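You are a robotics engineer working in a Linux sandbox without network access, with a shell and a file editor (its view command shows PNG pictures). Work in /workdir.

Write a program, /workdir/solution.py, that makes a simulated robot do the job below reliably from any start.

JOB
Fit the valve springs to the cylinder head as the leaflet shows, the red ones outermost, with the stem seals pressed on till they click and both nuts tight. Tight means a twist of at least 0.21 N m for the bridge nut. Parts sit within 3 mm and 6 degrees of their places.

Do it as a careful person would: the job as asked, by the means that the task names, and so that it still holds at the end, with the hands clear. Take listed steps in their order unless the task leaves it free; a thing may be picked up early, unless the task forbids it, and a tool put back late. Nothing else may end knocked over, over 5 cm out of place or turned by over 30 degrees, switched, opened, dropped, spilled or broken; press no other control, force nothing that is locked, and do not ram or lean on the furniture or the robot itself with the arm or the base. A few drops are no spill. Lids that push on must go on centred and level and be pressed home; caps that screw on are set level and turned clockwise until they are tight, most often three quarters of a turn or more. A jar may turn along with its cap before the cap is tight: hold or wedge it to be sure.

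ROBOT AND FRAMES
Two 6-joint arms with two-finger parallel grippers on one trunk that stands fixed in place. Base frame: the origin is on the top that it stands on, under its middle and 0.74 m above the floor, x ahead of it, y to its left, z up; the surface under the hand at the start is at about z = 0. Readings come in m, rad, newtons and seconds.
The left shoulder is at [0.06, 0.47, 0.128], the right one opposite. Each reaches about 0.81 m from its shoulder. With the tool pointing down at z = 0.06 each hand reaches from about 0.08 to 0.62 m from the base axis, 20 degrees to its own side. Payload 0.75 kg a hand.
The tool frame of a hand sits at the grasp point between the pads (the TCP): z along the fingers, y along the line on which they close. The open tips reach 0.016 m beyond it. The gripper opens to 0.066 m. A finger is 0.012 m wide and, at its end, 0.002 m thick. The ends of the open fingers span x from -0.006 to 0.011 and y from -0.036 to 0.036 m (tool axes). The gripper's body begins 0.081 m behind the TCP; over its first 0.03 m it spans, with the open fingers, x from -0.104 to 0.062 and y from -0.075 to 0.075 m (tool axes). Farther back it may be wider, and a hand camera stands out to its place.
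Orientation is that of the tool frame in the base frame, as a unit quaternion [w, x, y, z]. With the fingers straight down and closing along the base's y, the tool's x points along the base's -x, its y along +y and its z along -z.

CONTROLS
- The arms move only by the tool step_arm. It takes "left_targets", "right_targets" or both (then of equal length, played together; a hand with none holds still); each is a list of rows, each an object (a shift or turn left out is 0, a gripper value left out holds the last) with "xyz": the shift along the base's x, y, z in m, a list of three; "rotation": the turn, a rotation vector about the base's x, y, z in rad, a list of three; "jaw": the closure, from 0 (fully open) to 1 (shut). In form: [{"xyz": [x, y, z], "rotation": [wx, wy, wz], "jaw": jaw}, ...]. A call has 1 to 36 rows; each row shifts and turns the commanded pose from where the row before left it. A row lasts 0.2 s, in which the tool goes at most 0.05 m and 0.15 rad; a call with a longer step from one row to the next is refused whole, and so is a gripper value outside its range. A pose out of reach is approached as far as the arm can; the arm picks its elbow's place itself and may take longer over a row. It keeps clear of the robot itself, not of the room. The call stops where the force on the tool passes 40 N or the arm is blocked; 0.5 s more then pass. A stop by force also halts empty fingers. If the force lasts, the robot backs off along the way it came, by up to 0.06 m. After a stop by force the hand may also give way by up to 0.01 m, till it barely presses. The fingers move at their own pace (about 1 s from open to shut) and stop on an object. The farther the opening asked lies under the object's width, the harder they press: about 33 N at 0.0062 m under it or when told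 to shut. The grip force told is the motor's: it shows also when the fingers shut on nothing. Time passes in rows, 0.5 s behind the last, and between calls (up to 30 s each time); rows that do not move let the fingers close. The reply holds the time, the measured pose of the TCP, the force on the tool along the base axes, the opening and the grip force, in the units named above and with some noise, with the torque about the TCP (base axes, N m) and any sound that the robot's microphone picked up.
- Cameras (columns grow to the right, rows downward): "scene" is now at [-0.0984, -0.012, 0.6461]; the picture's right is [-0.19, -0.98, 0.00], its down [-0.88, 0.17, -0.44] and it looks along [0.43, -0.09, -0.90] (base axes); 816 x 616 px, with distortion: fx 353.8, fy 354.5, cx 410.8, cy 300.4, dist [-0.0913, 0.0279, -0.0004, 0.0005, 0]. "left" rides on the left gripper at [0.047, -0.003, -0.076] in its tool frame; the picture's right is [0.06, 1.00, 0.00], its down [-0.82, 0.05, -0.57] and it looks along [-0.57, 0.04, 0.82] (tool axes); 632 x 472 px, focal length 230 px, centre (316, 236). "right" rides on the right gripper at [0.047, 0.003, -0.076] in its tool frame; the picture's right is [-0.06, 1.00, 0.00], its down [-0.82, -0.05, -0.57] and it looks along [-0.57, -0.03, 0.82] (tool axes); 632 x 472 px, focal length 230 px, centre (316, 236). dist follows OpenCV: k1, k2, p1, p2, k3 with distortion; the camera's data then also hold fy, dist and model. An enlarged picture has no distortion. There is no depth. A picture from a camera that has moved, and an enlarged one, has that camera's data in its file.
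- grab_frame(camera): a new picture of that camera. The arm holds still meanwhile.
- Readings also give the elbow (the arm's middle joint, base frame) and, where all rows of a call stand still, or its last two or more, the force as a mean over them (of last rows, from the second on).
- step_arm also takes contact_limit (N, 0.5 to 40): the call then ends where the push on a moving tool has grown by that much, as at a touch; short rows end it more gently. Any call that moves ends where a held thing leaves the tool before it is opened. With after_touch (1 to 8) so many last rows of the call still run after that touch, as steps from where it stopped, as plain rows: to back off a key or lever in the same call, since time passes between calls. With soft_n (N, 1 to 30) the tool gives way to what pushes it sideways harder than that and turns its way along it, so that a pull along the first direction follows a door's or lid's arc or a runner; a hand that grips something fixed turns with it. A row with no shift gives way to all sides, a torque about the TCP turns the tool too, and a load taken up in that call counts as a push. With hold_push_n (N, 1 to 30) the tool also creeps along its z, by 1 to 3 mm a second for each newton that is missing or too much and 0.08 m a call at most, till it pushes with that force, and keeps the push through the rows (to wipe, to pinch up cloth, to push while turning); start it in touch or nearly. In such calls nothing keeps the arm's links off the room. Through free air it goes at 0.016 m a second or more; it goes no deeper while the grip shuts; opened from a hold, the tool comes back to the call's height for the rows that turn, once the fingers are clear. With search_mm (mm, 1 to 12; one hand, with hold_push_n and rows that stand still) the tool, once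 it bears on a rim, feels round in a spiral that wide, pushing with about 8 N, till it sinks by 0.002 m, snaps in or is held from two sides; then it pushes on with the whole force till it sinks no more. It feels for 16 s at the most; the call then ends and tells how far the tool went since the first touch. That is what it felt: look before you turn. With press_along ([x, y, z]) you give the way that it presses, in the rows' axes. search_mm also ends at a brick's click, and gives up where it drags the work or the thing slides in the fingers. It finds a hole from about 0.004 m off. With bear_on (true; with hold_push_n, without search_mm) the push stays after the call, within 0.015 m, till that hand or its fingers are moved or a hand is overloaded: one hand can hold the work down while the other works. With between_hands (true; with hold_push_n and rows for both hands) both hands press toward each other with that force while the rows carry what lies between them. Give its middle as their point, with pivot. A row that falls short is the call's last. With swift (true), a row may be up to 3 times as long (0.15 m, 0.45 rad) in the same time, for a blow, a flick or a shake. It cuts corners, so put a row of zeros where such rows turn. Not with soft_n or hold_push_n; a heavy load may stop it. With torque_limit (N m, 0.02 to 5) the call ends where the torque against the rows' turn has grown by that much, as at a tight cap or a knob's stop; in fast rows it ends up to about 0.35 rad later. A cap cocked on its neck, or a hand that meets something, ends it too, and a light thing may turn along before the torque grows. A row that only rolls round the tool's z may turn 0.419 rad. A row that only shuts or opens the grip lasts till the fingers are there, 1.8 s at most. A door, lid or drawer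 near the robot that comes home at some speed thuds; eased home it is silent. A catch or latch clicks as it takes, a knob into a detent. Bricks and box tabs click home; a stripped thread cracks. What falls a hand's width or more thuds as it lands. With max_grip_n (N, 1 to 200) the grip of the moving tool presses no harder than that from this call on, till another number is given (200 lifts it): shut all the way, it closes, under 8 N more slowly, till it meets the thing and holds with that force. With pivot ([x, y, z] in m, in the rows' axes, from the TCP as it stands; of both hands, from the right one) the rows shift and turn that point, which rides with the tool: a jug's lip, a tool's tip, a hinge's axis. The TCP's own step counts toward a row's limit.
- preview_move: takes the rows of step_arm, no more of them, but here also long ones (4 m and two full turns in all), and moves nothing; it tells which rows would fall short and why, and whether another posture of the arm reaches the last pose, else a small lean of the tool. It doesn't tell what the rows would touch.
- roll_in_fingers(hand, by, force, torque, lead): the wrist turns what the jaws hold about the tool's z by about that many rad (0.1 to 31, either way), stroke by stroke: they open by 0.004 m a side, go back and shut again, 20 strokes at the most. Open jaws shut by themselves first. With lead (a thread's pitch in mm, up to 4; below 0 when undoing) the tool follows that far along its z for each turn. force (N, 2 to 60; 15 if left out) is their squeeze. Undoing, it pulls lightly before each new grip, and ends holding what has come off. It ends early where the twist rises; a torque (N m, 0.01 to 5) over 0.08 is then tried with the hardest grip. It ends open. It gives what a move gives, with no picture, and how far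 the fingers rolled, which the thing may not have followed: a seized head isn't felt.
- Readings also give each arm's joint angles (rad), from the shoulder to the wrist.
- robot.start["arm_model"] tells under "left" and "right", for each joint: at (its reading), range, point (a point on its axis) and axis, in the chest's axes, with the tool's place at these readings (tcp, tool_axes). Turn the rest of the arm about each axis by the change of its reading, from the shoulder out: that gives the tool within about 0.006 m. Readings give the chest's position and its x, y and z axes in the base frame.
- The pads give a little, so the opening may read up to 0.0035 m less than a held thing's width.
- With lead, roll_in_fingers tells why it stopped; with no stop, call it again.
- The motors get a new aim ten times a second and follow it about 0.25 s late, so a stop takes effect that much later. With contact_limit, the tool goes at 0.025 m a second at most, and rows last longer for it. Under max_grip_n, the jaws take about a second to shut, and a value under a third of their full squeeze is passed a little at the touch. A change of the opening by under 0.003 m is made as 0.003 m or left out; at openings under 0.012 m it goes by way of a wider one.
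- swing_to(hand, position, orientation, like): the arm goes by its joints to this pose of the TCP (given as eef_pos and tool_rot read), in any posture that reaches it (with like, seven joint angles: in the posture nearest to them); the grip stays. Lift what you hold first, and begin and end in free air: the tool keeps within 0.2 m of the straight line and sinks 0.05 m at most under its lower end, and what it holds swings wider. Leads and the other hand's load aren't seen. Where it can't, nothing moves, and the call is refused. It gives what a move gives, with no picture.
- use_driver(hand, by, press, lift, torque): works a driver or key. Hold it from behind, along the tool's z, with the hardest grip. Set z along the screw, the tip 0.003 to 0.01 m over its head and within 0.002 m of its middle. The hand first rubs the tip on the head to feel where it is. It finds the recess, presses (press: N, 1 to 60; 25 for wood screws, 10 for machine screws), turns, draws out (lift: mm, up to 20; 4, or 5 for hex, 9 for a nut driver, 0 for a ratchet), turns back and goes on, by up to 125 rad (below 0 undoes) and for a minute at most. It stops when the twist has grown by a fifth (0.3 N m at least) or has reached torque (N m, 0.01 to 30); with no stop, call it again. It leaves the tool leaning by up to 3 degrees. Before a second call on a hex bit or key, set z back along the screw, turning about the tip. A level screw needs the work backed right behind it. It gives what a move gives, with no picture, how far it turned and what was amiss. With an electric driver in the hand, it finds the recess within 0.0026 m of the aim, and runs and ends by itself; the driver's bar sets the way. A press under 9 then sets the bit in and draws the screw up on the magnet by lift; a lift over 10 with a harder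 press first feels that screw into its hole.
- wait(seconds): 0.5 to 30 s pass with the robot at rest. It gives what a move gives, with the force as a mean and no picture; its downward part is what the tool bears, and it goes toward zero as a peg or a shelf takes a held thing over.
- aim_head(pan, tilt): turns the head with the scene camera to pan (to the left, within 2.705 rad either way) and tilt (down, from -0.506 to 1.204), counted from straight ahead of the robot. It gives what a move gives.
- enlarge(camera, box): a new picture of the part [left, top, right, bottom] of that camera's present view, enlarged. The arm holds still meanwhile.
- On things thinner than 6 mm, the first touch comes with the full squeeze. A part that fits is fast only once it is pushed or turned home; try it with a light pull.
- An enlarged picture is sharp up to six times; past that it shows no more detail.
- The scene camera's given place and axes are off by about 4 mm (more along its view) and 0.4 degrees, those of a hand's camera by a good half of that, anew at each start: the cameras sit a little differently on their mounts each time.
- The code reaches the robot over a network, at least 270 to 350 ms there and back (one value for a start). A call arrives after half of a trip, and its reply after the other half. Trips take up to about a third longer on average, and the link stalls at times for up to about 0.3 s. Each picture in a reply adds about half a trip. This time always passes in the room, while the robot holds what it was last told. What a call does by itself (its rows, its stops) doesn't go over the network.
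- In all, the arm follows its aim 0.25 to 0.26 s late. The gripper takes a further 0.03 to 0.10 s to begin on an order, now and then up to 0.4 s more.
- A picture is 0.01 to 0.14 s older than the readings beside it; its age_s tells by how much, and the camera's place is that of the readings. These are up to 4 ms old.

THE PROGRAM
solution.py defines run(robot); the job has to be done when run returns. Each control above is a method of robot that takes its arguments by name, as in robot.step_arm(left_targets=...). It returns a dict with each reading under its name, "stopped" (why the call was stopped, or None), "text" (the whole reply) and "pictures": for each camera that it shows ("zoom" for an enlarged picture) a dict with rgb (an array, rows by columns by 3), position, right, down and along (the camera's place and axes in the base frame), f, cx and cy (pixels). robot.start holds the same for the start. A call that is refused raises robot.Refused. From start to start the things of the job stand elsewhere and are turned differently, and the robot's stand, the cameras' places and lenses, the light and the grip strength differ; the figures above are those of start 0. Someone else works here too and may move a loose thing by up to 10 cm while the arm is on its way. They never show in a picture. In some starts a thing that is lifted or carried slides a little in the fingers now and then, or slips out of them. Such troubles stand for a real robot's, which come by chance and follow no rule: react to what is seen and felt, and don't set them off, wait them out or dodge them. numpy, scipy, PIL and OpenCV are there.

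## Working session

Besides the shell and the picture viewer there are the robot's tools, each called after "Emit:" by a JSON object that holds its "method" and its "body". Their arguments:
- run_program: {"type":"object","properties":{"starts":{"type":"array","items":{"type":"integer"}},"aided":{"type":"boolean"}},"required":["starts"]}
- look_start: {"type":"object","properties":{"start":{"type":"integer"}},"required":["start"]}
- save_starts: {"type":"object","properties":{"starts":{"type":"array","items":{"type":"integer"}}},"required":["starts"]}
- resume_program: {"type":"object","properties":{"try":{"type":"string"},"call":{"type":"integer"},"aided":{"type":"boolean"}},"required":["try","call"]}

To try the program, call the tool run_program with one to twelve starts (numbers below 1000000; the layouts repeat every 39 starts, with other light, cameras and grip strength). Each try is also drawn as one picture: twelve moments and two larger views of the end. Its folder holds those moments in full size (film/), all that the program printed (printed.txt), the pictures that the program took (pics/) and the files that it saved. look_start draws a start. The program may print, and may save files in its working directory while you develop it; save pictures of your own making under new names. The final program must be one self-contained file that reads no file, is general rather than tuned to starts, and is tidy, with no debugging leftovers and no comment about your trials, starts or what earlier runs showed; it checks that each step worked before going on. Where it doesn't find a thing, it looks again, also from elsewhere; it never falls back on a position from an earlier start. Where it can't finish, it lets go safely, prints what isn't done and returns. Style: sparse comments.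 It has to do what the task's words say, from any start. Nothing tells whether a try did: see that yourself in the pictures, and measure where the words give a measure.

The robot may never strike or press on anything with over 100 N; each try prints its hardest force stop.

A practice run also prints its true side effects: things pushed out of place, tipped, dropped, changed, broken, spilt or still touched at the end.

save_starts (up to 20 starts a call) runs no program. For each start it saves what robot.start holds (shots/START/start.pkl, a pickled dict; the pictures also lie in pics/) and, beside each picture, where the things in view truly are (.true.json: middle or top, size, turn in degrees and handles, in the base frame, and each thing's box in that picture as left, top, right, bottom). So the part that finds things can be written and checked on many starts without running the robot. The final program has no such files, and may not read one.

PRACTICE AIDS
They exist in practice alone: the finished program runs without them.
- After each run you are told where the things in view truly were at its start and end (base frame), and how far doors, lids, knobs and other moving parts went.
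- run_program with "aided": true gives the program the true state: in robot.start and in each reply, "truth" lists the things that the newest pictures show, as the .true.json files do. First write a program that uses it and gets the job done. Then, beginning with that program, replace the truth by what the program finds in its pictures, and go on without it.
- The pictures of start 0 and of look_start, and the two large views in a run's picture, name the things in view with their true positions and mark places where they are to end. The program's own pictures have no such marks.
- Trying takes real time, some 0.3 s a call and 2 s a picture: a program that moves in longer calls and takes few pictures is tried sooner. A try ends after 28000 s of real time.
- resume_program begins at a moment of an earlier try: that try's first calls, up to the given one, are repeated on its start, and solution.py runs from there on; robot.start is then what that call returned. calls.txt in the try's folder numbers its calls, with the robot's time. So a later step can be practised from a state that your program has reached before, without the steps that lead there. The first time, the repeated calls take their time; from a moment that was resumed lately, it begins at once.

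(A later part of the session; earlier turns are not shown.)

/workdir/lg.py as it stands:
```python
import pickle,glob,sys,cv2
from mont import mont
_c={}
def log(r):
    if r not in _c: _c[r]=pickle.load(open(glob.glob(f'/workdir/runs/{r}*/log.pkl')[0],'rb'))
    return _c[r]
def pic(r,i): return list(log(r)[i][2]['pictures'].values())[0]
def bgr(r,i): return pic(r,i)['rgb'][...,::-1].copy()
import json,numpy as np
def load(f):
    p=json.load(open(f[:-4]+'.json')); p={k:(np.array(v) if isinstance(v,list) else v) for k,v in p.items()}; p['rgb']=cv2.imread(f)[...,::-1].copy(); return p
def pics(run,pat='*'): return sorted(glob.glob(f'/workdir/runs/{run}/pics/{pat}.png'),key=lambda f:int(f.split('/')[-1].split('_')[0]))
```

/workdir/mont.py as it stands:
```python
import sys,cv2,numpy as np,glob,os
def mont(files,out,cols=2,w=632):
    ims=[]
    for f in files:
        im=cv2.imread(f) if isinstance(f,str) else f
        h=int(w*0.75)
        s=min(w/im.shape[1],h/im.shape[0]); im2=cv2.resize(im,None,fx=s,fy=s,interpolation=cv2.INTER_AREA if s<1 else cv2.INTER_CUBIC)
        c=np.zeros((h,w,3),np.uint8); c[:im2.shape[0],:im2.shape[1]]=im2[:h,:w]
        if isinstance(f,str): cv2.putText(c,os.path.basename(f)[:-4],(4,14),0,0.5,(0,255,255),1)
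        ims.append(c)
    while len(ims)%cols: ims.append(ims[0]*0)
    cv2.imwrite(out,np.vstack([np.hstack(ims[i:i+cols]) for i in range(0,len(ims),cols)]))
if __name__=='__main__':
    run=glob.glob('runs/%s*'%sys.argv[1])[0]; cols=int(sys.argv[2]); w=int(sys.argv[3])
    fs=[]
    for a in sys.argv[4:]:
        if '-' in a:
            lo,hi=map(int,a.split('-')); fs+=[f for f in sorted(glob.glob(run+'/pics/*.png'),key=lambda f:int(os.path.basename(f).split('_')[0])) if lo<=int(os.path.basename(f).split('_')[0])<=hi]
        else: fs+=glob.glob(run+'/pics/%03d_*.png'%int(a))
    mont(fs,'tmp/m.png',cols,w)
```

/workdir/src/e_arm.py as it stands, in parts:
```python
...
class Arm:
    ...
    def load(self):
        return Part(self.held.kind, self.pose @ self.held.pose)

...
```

```bash
cd /workdir && cat exp/*.py dm.py dv.py truth.py replay.py; ls runs; ls start0/pics
```

```text
def miss(job, arm, y):
    k = arm.held.kind
    note("MISS foot", (carry(arm.load.pose, -UP * k.top * np.sign(arm.load.pose[2, 2])) - job.seat(k, y)[:3, 3] + UP * k.seat) * 1e3, "axis", arm.load.pose[:3, 2])
def truth(name):
    note("TRUTH", [(t["centre"], t["tilt"]) for t in _D["truth"] if name in t["name"]])
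def miss(job, arm, y):
    k = arm.held.kind
    note("MISS foot", (carry(arm.load.pose, -UP * k.top) - job.seat(k, y)[:3, 3] + UP * k.seat) * 1e3, "axis", arm.load.pose[:3, 2])
def experiment(robot):
    job = Job(robot)
    job.prepare()
    checkpoint(job, "prep")
    arm = job.arms[0]
    part = min((p for p in job.loose if p.kind is SEAL), key=lambda p: angle(p.pose[:3, 2], UP))
    job.examine(arm, part)
    y = 25
    job.take(arm, part, job.seat(SEAL, y), 0)
    checkpoint(job, "took")
    cost, tools = fitting(arm, SEAL, arm.held.pose[None], np.array([arm.width]), job.seat(SEAL, y), job.solids())
    note("fitting", cost); rot = tools[0, :3, :3]
    job.hover(arm, rot, y)
    checkpoint(job, "hover", rot=rot, y=y)
    for foot in (44.7, 36, 28, 16):
        if foot < 44: arm.slide(job.aimed(arm, rot, y, foot * MM + SEAL.top - SEAL.seat), 0.003)
        miss(job, arm, y); job.sight(arm, arm.look()); job.check_load(arm); miss(job, arm, y)
    checkpoint(job, "low", rot=rot, y=y)
    r = arm.step([{}] * 15, hold_push_n=20.0, press_along=[0, 0, -1]); note(r["text"])
    miss(job, arm, y); job.sight(arm, arm.look()); job.check_load(arm); miss(job, arm, y)
    arm.jaws(0.026); arm.slide(shifted(arm.pose, UP * 0.05)); arm.look(around(job.seat(SEAL, y)[:3, 3], 0.03))
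def experiment(robot):
    job = Job(robot)
    job.prepare()
    checkpoint(job, "prep")
    for part in sorted(job.loose, key=lambda p: -p.middle[1]):
        note("examine", part)
        job.examine(job.nearest_arm(part.middle), part)
    checkpoint(job, "all")
def experiment(robot):
    job, x = restore("/workdir/runs/014_start1/cp_low.pkl", robot); arm = job.arms[0]; y = x["y"]
    for f in (12., 24., 30.):
        r = arm.step([{}] * 15, hold_push_n=f, press_along=[0, 0, -1]); note(r["left_mean force"])
        job.sight(arm, arm.look()); job.check_load(arm); miss(job, arm, y); truth("seal")
    r = arm.step([{}] * 12, hold_push_n=1.0, press_along=[0, 0, -1])
    arm.jaws(0.026); arm.aim = arm.joints + arm.lag(arm.joints, 0)
    arm.slide(shifted(arm.pose, UP * 0.05)); arm.look(around(job.seat(SEAL, y)[:3, 3], 0.03)); truth("seal")
# dm.py RUN cols w lo-hi|idx ... : montage of the drawn fits
import sys,glob,os
from mont import mont
run=glob.glob('runs/%s*'%sys.argv[1])[0]; fs=[]
al=sorted(glob.glob(run+'/dr/*.jpg'))
for a in sys.argv[4:]:
    tag=''
    if ':' in a: a,tag=a.split(':')
    lo,hi=map(int,(a+'-'+a).split('-')[:2]); fs+=[f for f in al if lo<=int(os.path.basename(f)[:4])<=hi and tag in f]
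mont(fs,'tmp/m.png',int(sys.argv[2]),int(sys.argv[3]))
# development helpers around the sources
import sys,glob,time; sys.path.insert(0,'/workdir')
from lg import *
for _f in sorted(glob.glob('/workdir/src/[a-y]_*.py')): exec(compile(open(_f).read(),_f,'exec'))
def note(*a): print(*a)
def draw(*a): pass
np.set_printoptions(precision=3,suppress=True,linewidth=170)
def qm(q): return Rotation.from_quat([q[1],q[2],q[3],q[0]]).as_matrix()
def toolpose(r,h): return frame(qm(r[h+'_tool_rot']),r[h+'_eef_pos'])
def show(shot,items,k=1,crop=None,gamma=1,im=None,dot=10):
    im=cv2.resize((255*(shot.rgb[...,::-1]/255.)**gamma).astype('u1'),None,fx=k,fy=k,interpolation=cv2.INTER_CUBIC); al=[]
    for j,(shape,pose) in enumerate(items):
        _,px,_=drawn(shot,shape,pose); ok=shot.sample(shot.clear,px)[0]>0; al.append(px)
        for u,o in zip((px+0.5)*k-0.5,ok):
            if abs(u).max()<5000: cv2.circle(im,tuple((u*16).round().astype(int).tolist()),dot,[(255,0,255),(0,255,255),(255,255,0)][j%3] if o else (128,128,128),-1,cv2.LINE_AA,4)
    if crop:
        px=np.vstack(al)*k; c=(px.max(0)+px.min(0))/2; h=max(np.ptp(px,axis=0)/[4/3,1])/2*crop
        im=cv2.getRectSubPix(im,(int(h*8/3),int(2*h)),tuple(map(float,c)))
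    return im
def bundle(make,g,free,obs,reaches,sig=None,prior=spread(0.02,0.3)):
    """obs: list of [shots-with-args, pose]; make(g,arg)->shape.  Parameters by numeric slopes at the matched points."""
    g0=dict(g); P0=[o[1] for o in obs]
    for reach in reaches:
        nf=len(free); N=nf+6*len(obs); H=np.zeros((N,N)); b=np.zeros(N); med=[]; cache={}
        def mk(k,arg):
            if (k,arg) not in cache: cache[k,arg]=make(g if k is None else {**g,k:g[k]+0.02},arg)
            return cache[k,arg]
        for i,(shots,pose) in enumerate(obs):
            for shot,arg in shots:
                pts,px,n=drawn(shot,mk(None,arg),pose); off,pl,_=trace(shot,px,n,reach); J=np.zeros((len(px),N))
                for j,k in enumerate(free):
                    p2,_,_=drawn(shot,mk(k,arg),pose); d=p2[np.argmin(norm(pts[:,None]-p2[None]),1)]-pts if len(p2)!=len(pts) else p2-pts
                    d[norm(d)>0.08*MM]=0; J[:,j]=((shot.pixels(pts+d)-px)*n).sum(1)/0.02
                for j in range(6):
                    J[:,nf+6*i+j]=((shot.pixels(carry(twisted(pose,np.eye(6)[j]*1e-5)@inv(pose),pts))-px)*n).sum(1)/1e-5
                s=max(0.4,reach/4); w=pl/(1+(off/s)**2)/s**2; H+=J.T@(J*w[:,None]); b+=J.T@(w*off); med+=list(abs(off[pl>0]))
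            sl=slice(nf+6*i,nf+6*i+6); H[sl,sl]+=prior; b[sl]+=prior@twist(P0[i],pose)
        for j,k in enumerate(free):
            s=(sig or {}).get(k,1.0); H[j,j]+=1/s**2; b[j]+=(g0[k]-g[k])/s**2
        x=np.linalg.solve(H,b); g={**g,**{k:g[k]+x[j] for j,k in enumerate(free)}}
        for i,o in enumerate(obs): o[1]=twisted(o[1],x[nf+6*i:nf+6*i+6])
    print('med %.2f'%np.median(med),{k:round(float(g[k]),2) for k in free})
    return g
def keep(*a): pass
def checkpoint(*a,**k): pass
NAMED=dict(HEAD=HEAD, LEAFLET=LEAFLET, B0=BOARDS[0], B1=BOARDS[1], SEAL=SEAL, RED=RED, BLUE=BLUE, RETAINER=RETAINER, NUT=NUT, BRIDGE=BRIDGE, robot=None)
Part.__repr__ = lambda p: "%s %.2f [%.1f %.1f %.1f] t%.0f" % (p.kind.name, p.merit, *p.middle * 1e3, angle(p.pose[:3, 2], UP) / DEG)
class U(pickle.Unpickler):
    def persistent_load(s,k): return globals()[k[6:]] if k.startswith('class:') else NAMED[k]
def unp(f): return U(open(f,'rb')).load()
import os
def index(run):
    f=run+'/index.pkl'
    if not os.path.exists(f): pickle.dump({int(cv2.imread(p).sum(dtype=np.int64)):p for p in glob.glob(run+'/pics/*.png')},open(f,'wb'))
    return pickle.load(open(f,'rb'))
def kept(f):
    key,ff,c,pose,clear,truth,rest=unp(f); shot=Shot(cv2.imread(index(f.split('/keep/')[0])[key])[...,::-1].copy(),ff,c,pose); shot.clear=cv2.imdecode(clear,0)
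    return (shot,truth)+tuple(rest)
import json,pickle
def things(s):
    T={}
    for c in ['scene','left','right']:
        for t in json.load(open(f'/workdir/shots/{s%39}/pics/000_{c}.true.json'))['things']:
            T[(t['name'],tuple(t['centre']))]=t
    return list(T.values())
# replay.py RUNGLOB [all] : re-runs the kept rechecks and compares with the truth
from dv import *
def nearest(truth,kind,p):
    c=[x for x in truth if all(w in x['name'] for w in kind.name.split())]
    return min(c,key=lambda x:norm(x['centre']-p)) if c else None
def one(f):
    shot,truth,part,poses,span,solids=kept(f); b=Bench.__new__(Bench); b.solids=lambda but=None:solids
    old=part.pose; t=time.time(); got=[]
    globals()['note']=lambda *a:None
    import dv; dv.note=lambda *a:None; dv.draw=lambda tag,sh,shape,pose,c:got.append((sh,pose))
    b.recheck(shot,part,poses,span,-1); dt=time.time()-t
    tt=nearest(truth,part.kind,part.middle); tilt=angle(part.pose[:3,2],UP)/DEG
    if tt is None: return f,part,None,0,dt,got[-1],shot.f,None
    d=abs(tilt-tt['tilt']); d=min(d,abs(180-tilt-tt['tilt'])) if part.kind.either_way else d
    return f,part,(part.middle-tt['centre'])*1e3,d,dt,got[-1],shot.f,tt['tilt']
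if __name__=='__main__':
    import multiprocessing as mp
    fs=sorted(glob.glob('runs/%s*/keep/*recheck.pkl'%sys.argv[1])); mode=sys.argv[2] if len(sys.argv)>2 else 'zoom'
    for r in set(f.split('/keep/')[0] for f in fs): index(r)
    fs=[f for f in fs if mode=='all' or (unp(f)[1]>260)==(mode=='zoom')]
    def job(f):
        f,part,e,d,dt,(sh,pose),ff,tt=one(f); bad=e is None or d>4 or abs(e[2])>2.5 or norm(e)>16
        im=show(sh.facing(pose[:3,3],part.kind.size/110,part.kind.size*1.4),[(part.kind.detail,pose)],1.3,dot=12,gamma=0.75) if bad or part.merit<SURE else None
        return f,repr(part),part.kind.name,part.merit,e,d,dt,ff,tt,bad,im
    with mp.Pool(2) as P: R=P.map(job,fs,4)
    ims=[]; by={}
    for f,s,name,merit,e,d,dt,ff,tt,bad,im in R:
        if im is not None:
            print(len(ims),f[5:-12].replace('_start','/').replace('/keep',''),s,'true t',tt,'err',None if e is None else e.round(1),'f%.0f'%ff,'BAD' if bad else ''); cv2.putText(im,str(len(ims)),(4,16),0,0.6,(0,255,255),2); ims.append(im)
        if not bad: by.setdefault(name,[]).append((merit,*e,d,dt))
    for k,v in by.items(): v=np.array(v); print(k,len(v),'merit min %.2f med %.2f'%(v[:,0].min(),np.median(v[:,0])),'err',v[:,1:4].mean(0).round(1),v[:,1:4].std(0).round(1),'tilt %.1f max %.1f'%(v[:,4].mean(),v[:,4].max()),'%.1fs'%v[:,5].mean())
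    if ims: mont(ims[:24],'tmp/m.png',6,300)
003_start0
004_start0
005_start0
006_start0
007_start0
007_start1
007_start2
007_start3
008_start0
009_start0
010_start10
010_start2
010_start31
010_start33
011_start0
011_start1
011_start10
011_start11
011_start2
011_start3
011_start4
011_start5
011_start6
011_start7
011_start8
011_start9
012_start1
012_start6
013_start10
013_start13
013_start2
013_start30
013_start31
013_start4
014_start1
014_start6
015_start1
000_left.json
000_left.png
000_right.json
000_right.png
000_scene.json
000_scene.png
```

View /workdir/start0/pics/000_scene.png

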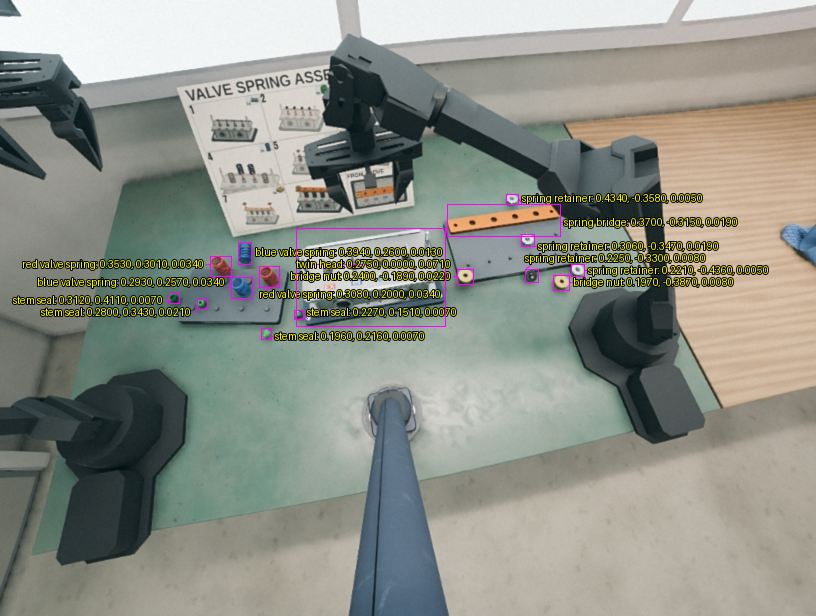

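```bash
cd /workdir && cut -c1-260 runs/015_start1/log.txt; sed -n '/checkpoint prep/,$p' runs/014_start6/log.txt | cut -c1-220; cat runs/015_start1/printed.txt | head; ls runs/015_start1 runs/003_start0/pics | head -60
```

```text
  63   112       > step l 15 [0. 0. 0.] {'hold_push_n': 12.0, 'press_along': [0, 0, -1]} pos [322.1 -21.3 102.3] F [-0.2  0.3 13.6] w 14.1   
  63   112 [0.02, -0.23, 11.54]
  64   112   sight head 0.71 0.03 [ 0.09 -0.31 -0.09 -0.06  0.06  0.02]
  65   112   recheck seal 0.18 [325.1 -22.3 85.4] t0 moved [0.02 0.05 0.09]
  65   112   held [ 0.26  0.1  13.47] [-0.17  0.   -0.99] width 14.1
  65   112 MISS foot [ 0.18 -0.53  6.94] axis [0. 0. 1.]
  65   112 TRUTH [([0.405, 0.145, 0.007], 0), ([0.33, 0.268, 0.021], 0), ([0.325, -0.025, 0.086], 1), ([0.307, 0.101, 0.007], 90)]
  66   118       > step l 15 [0. 0. 0.] {'hold_push_n': 24.0, 'press_along': [0, 0, -1]} pos [322.9 -22.1  97.6] F [-4.6  6.4 24.3] w 14.1   ({'heard': 'snap'}, ['heard: snap'])
  66   118 [-3.19, 6.69, 22.47]
  67   118   sight head 0.72 0.03 [-0.06 -0.19 -0.21 -0.01 -0.   -0.02]
  68   118   recheck seal 0.22 [324.9 -21.9 84.5] t1 moved [-1.11  1.49  3.39]
  68   118   held [1.56 0.03 9.66] [-0.22 -0.   -0.98] width 14.1
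  68   118 MISS foot [-0.1   0.04  5.97] axis [ 0.02 -0.02  1.  ]
  68   118 TRUTH [([0.405, 0.145, 0.007], 0), ([0.33, 0.268, 0.021], 0), ([0.325, -0.025, 0.085], 1), ([0.307, 0.101, 0.007], 90)]
  69   123       > step l 15 [0. 0. 0.] {'hold_push_n': 30.0, 'press_along': [0, 0, -1]} pos [323.7 -23.1  95.4] F [-5.3  8.5 33. ] w 14.1   
  69   123 [-4.74, 8.88, 30.59]
  70   123   sight head 0.69 0.03 [-0.12 -0.19 -0.21  0.17 -0.03 -0.02]
  71   123   recheck seal 0.24 [324.8 -21.9 84.5] t1 moved [-0.68  0.94  2.16]
  71   123   held [2.27 0.01 7.32] [-0.22 -0.01 -0.98] width 14.1
  71   123 MISS foot [-0.16 -0.01  5.97] axis [ 0.01 -0.01  1.  ]
  71   123 TRUTH [([0.405, 0.145, 0.007], 0), ([0.33, 0.268, 0.021], 0), ([0.325, -0.025, 0.085], 0), ([0.307, 0.101, 0.007], 90)]
  72   128       > step l 12 [0. 0. 0.] {'hold_push_n': 1.0, 'press_along': [0, 0, -1]} pos [323.8 -23.3  95.7] F [ 0.3 -1.8  3.2] w 14.1   
  73   129       > step l 1 [0. 0. 0.] 0.6060606060606061  pos [323.4 -20.7  92.5] F [ 1.  -1.2  5.4] w 25.9   
  74   132       > step l 8 [-0.8  0.4 59.2]  pos [321.6 -17.7 132.1] F [-1.   1.1 -2.6] w 25.9   
  75   132 TRUTH [([0.405, 0.145, 0.007], 0), ([0.33, 0.268, 0.021], 0), ([0.325, -0.025, 0.085], 0), ([0.307, 0.101, 0.007], 90)]
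  75   132 end real 100 cpu 3
  29    49 === checkpoint prep call 29 real 54
  30    65       > step l 14 [  26.8  232.7 -139.5]  pos [309.5 262.9  78.9] F [ 3.2 -1.9 -0.7] w 36.0   
  31    65   sight spring board 0.64 0.03 [ 4.83 -0.66  0.48 -0.21 -0.32  0.27]
  31    65   recheck blue spring 0.00 [309.1 191.6 42.9] t7 moved [-2.54  7.82  8.74]
  31    65   recheck seal 0.16 [382.2 292.5 -24.8] t121 moved [ 24.77   3.31 -31.49]
  32    65   recheck seal 0.42 [342.3 242.2 20.6] t1 moved [ 3.93  2.2  -0.13]
  32    65   grip seal tilt 1 lean 0 [ 3.5  0.  12.8] cost 0.1 [ 0.  3. inf inf]
  33    72       > step l 1 [0. 0. 0.] 0.5878787878787879  pos [309.3 264.1  79.1] F [ 3.3 -2.8 -0.8] w 27.0   
  34    74       > step l 5 [ 35.5 -25.1 -30.9]  pos [343.6 239.2  53.5] F [-1.3  1.2  1.3] w 27.0   
  35    74   recheck seal 0.47 [342.0 242.2 21.0] t1 moved [-0.29 -0.01  0.4 ]
  36    76       > step l 2 [-8.   3.6 -8.1]  pos [339.4 244.1  46.2] F [ 0.2 -0.4  1.4] w 27.0   
  37    77       > step l 2 [ 5.3 -6.  12.5]  pos [340.8 241.3  49.6] F [-0.8  0.6 -2. ] w 27.0   
  38    79       > step l 3 [ -2.3   6.1 -25.4]  pos [341.4 240.9  32.7] F [ 0.5 -0.9  2.3] w 27.0   
  39    80       > step l 2 [ 0.8 -0.6  8.4]  pos [340.9 241.5  34.4] F [ 3.4 -2.3 -1.4] w 27.0   
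  39    80   miss [ 0.51 -0.16  0.23  0.45  3.09 -3.4 ]
  40    81       > step l 1 [0. 0. 0.] 1.0  pos [340.6 241.5  34.6] F [ 1.6 -1.7 -0.6] w 14.0   
  40    81   closed 14.0 force [ 1.6 -1.7 -0.6]
  41    84       > step l 7 [ 1.1 -2.9 32.7]  pos [339.2 242.6  63.3] F [ 0.4 -0.2 -2.2] w 14.0   
  42    84   recheck seal 0.46 [340.9 243.3 49.8] t1 moved [0.38 0.1  0.14]
  42    84   held [ 2.33 -0.02 12.74] [-0.01  0.01 -1.  ] width 14.0
  42    84 === checkpoint took call 42 real 77
  42    84 fitting [0.]
  43    88       > step l 14 [ -68.7 -263.4   85.5]  pos [276.6 -21.9 152.8] F [-4.5  7.4 -3.2] w 14.0   
  44    88   sight head 0.73 0.03 [ 0.16  0.68 -0.32  0.07  0.21 -0.03]
  45    88   recheck seal 0.26 [277.4 -23.2 138.6] t0 moved [-0.1   0.   -0.09]
  45    88   held [ 2.36 -0.02 12.84] [-0.01  0.01 -1.  ] width 14.0
  46    91       > step l 3 [-1.3  2.1 -6.1]  pos [275.8 -22.3 135.5] F [ 4.3 -9.7  1.7] w 14.0   
  47    92       > step l 2 [2.7 1.5 1.2]  pos [275.5 -21.6 136.2] F [ 4.  -9.2  0.9] w 14.0   
  48    92   sight head 0.70 0.03 [-0.48  0.1  -0.11  0.02 -0.03  0.01]
  49    92   recheck seal 0.26 [275.9 -23.0 123.1] t0 moved [ 0.01 -0.01  0.  ]
  49    92   held [ 2.35 -0.01 12.84] [-0.01  0.01 -1.  ] width 14.0
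  50    96       > step l 2 [ 0.1 -2.6 -9.4]  pos [273.9 -22.4 137.3] F [-4.1  8.4 -2.1] w 14.0   
  51    97       > step l 2 [ 2.1  1.2 -1.7]  pos [275.5 -22.3 137.4] F [-3.   7.4 -1.3] w 14.0   
  51    97 === checkpoint hover call 51 real 90
  51    97 MISS foot [ 0.11 -0.46 45.62] axis [-0.  0.  1.]
  52    97   sight head 0.68 0.03 [ 0.19  0.01  0.   -0.01  0.02  0.01]
  53    97   recheck seal 0.26 [276.2 -23.4 124.2] t0 moved [0.1  0.01 0.05]
  53    97   held [ 2.37 -0.02 12.79] [-0.01  0.01 -1.  ] width 14.0
  53    97 MISS foot [-0.11  0.36 45.67] axis [ 0. -0.  1.]
  54   101       > step l 6 [-3.   0.5 -0. ]  pos [275.2 -22.9 129.3] F [ 3.5 -6.   1. ] w 14.0   
  54   101 MISS foot [-0.4  -1.05 37.53] axis [0. 0. 1.]
  55   101   sight head 0.68 0.03 [ 0.19  0.02 -0.1  -0.02  0.07  0.02]
  56   101   recheck seal 0.34 [275.6 -24.2 115.9] t0 moved [-0.    0.   -0.01]
  56   101   held [ 2.37 -0.02 12.8 ] [-0.01  0.01 -1.  ] width 14.0
  56   101 MISS foot [-0.74 -0.47 37.41] axis [0. 0. 1.]
  57   104       > step l 6 [ 0.2  0.6 -9.5]  pos [275.5 -22.7 120.7] F [ 2.8 -6.9  2.1] w 14.0   
  57   104 MISS foot [-0.17 -0.86 28.98] axis [-0.  0.  1.]
  58   104   sight head 0.69 0.03 [ 0.03  0.23  0.18 -0.02  0.1   0.02]
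  59   104   recheck seal 0.32 [275.9 -23.6 107.6] t0 moved [ 0.01  0.1  -0.02]
  59   104   held [ 2.36 -0.01 12.82] [-0.01  0.01 -1.  ] width 14.0
  59   104 MISS foot [-0.44  0.16 29.12] axis [-0.  0.  1.]
  60   108       > step l 8 [ -0.1   0.5 -26.5]  pos [275.9 -21.9 105.6] F [ 0.2 -1.4  2.5] w 14.0   
  60   108 MISS foot [ 0.14 -0.07 13.76] axis [0. 0. 1.]
  61   108   sight head 0.68 0.03 [ 0.01  0.11  0.07  0.05 -0.03  0.06]
  62   108   recheck seal 0.14 [276.0 -23.2 92.2] t0 moved [-0.   -0.   -0.13]
  62   108   held [ 2.35  0.   12.85] [-0.01  0.   -1.  ] width 14.0
  62   108 MISS foot [-0.44  0.57 13.74] axis [ 0. -0.  1.]
  62   108 === checkpoint low call 62 real 107
  63   114       > step l 15 [0. 0. 0.] {'hold_push_n': 20.0, 'press_along': [0, 0, -1]} pos [276.4 -22.7  97.9] F [-1.2  1.9 21.3] w 14.0   
  63   114 clock: 113.9
left_eef_pos: [0.2764, -0.0227, 0.0979]
left_tool_rot: [0.003, 0.61, 0.792, -0.016]
left_wrist_force: [-1.2, 1.9, 21.3]
left_mean force: [-0.55, 1.02, 17.51]
left_torque: [0.23, 0.02, 0.06]
left_grip_width: 0.014
left_grip_force: 33.1
left_joint angles: [1.147, 0.682, 0.0, 0.976, 0.026, 1.464, -0.168]
left_elbow: [0.1569, 0.255, 0.3229]
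right_eef_pos: [0.2534, -0.4622, 0.2986]
right_tool_rot: [0.007, 0.008, 1.0, 0.019]
right_wrist_force: [0.7, -0.8, -0.1]
right_mean force: [0.13, -0.05, -0.06]
right_torque: [0.02, 0.0, -0.01]
right_grip_width: 0.036
right_grip_force: 0.1
right_joint angles: [0.002, -0.524, 0.0, 1.822, 0.04, 1.827, 0.026]
right_elbow: [-0.0378, -0.4701, 0.4181]
left joints allow a turn about the tool's z of: [2.793, -3.142]
chest position: [0.0001, -0.0002, 0.128]
chest axes: [[1.0, 0.0, 0.0002], [0.0, 1.0, 0.0], [-0.0002, 0.0, 1.0]]
head pan, tilt: [0.002, 0.949]
  63   114 MISS foot [ 0.83 -1.4   6.08] axis [-0.01  0.03  1.  ]
  64   114   sight head 0.66 0.03 [ 0.38  0.26 -0.23  0.06  0.05  0.09]
  65   114   recheck seal 0.11 [276.6 -24.0 85.4] t1 moved [-0.09  0.38  0.86]
  65   114   held [ 2.7   0.02 11.88] [-0.06 -0.01 -1.  ] width 14.0
  65   114 MISS foot [ 0.28 -0.08  6.86] axis [-0.01 -0.02  1.  ]
  66   117       > step l 1 [0. 0. 0.] 0.6060606060606061  pos [278.4 -21.   88. ] F [ 1.1 -1.1 14.2] w 26.0   
  67   119       > step l 8 [ 2.7 -0.6 41. ]  pos [277.2 -18.9 112. ] F [-1.5  2.2 -0.6] w 26.0   
  68   119 end real 119 cpu 28
runs/003_start0/pics:
000_left.json
000_left.png
000_right.json
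000_right.png
000_scene.json
000_scene.png
003_scene.json
003_scene.png
004_zoom.json
004_zoom.png
005_zoom.json
005_zoom.png
006_zoom.json
006_zoom.png
007_zoom.json
007_zoom.png
008_zoom.json
008_zoom.png

runs/015_start1:
calls.pkl
calls.txt
dr
film
film.png
keep
log.txt
pics
printed.txt
solution.py
```

```bash
cd /workdir && ./py -c "
import pickle
c=pickle.load(open('runs/015_start1/calls.pkl','rb'))
for n,name,kw,r in c:
    if r.get('heard'): print(r['text']); print(r.keys()); print(r['truth'][:3])
"; cat mont.py
```

```text
clock: 117.7
left_eef_pos: [0.3229, -0.0221, 0.0976]
left_tool_rot: [0.074, 0.452, 0.886, -0.072]
left_wrist_force: [-4.6, 6.4, 24.3]
left_mean force: [-3.19, 6.69, 22.47]
left_torque: [0.28, 0.07, 0.02]
left_grip_width: 0.0141
left_grip_force: 33.4
left_joint angles: [1.068, 0.613, 0.0, 1.112, 0.038, 1.215, 0.115]
left_elbow: [0.1669, 0.276, 0.3391]
right_eef_pos: [0.248, -0.464, 0.2985]
right_tool_rot: [-0.003, 0.011, 1.0, 0.018]
right_wrist_force: [0.0, 0.0, -0.1]
right_mean force: [0.26, -0.05, 0.11]
right_torque: [0.02, 0.0, -0.06]
right_grip_width: 0.0359
right_grip_force: 0.1
right_joint angles: [-0.005, -0.527, 0.0, 1.826, 0.037, 1.852, 0.024]
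right_elbow: [-0.0401, -0.469, 0.4171]
left joints allow a turn about the tool's z of: [3.142, -2.793]
chest position: [-0.0001, -0.0001, 0.1281]
chest axes: [[1.0, 0.0, 0.0003], [0.0, 1.0, 0.0], [-0.0003, 0.0, 1.0]]
head pan, tilt: [0.002, 0.949]
heard: snap
dict_keys(['stopped', 'text', 'clock', 'left_eef_pos', 'left_tool_rot', 'left_wrist_force', 'left_mean force', 'left_torque', 'left_grip_width', 'left_grip_force', 'left_joint angles', 'left_elbow', 'right_eef_pos', 'right_tool_rot', 'right_wrist_force', 'right_mean force', 'right_torque', 'right_grip_width', 'right_grip_force', 'right_joint angles', 'right_elbow', "left joints allow a turn about the tool's z of", 'chest position', 'chest axes', 'head pan, tilt', 'heard', 'truth'])
[{'name': 'red valve spring', 'centre': [0.426, 0.19, 0.013], 'size': [0.026, 0.026, 0.04], 'yaw': -90.0, 'tilt': 90, 'foot_top_z': [-0.003, 0.029]}, {'name': 'spring retainer', 'centre': [0.478, -0.315, 0.005], 'size': [0.027, 0.027, 0.01], 'yaw': 137.0, 'tilt': 0, 'foot_top_z': [0.0, 0.01]}, {'name': 'blue valve spring', 'centre': [0.356, 0.183, 0.034], 'size': [0.026, 0.026, 0.04], 'yaw': -107.0, 'tilt': 0, 'foot_top_z': [0.014, 0.054]}]
import sys,cv2,numpy as np,glob,os
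def mont(files,out,cols=2,w=632):
    ims=[]
    for f in files:
        im=cv2.imread(f) if isinstance(f,str) else f
        h=int(w*0.75)
        s=min(w/im.shape[1],h/im.shape[0]); im2=cv2.resize(im,None,fx=s,fy=s,interpolation=cv2.INTER_AREA if s<1 else cv2.INTER_CUBIC)
        c=np.zeros((h,w,3),np.uint8); c[:im2.shape[0],:im2.shape[1]]=im2[:h,:w]
        if isinstance(f,str): cv2.putText(c,os.path.basename(f)[:-4],(4,14),0,0.5,(0,255,255),1)
        ims.append(c)
    while len(ims)%cols: ims.append(ims[0]*0)
    cv2.imwrite(out,np.vstack([np.hstack(ims[i:i+cols]) for i in range(0,len(ims),cols)]))
if __name__=='__main__':
    run=glob.glob('runs/%s*'%sys.argv[1])[0]; cols=int(sys.argv[2]); w=int(sys.argv[3])
    fs=[]
    for a in sys.argv[4:]:
        if '-' in a:
            lo,hi=map(int,a.split('-')); fs+=[f for f in sorted(glob.glob(run+'/pics/*.png'),key=lambda f:int(os.path.basename(f).split('_')[0])) if lo<=int(os.path.basename(f).split('_')[0])<=hi]
        else: fs+=glob.glob(run+'/pics/%03d_*.png'%int(a))
    mont(fs,'tmp/m.png',cols,w)
```

```bash
cd /workdir && ./py mont.py 003 3 520 4-9
```

```text
(no output)
```

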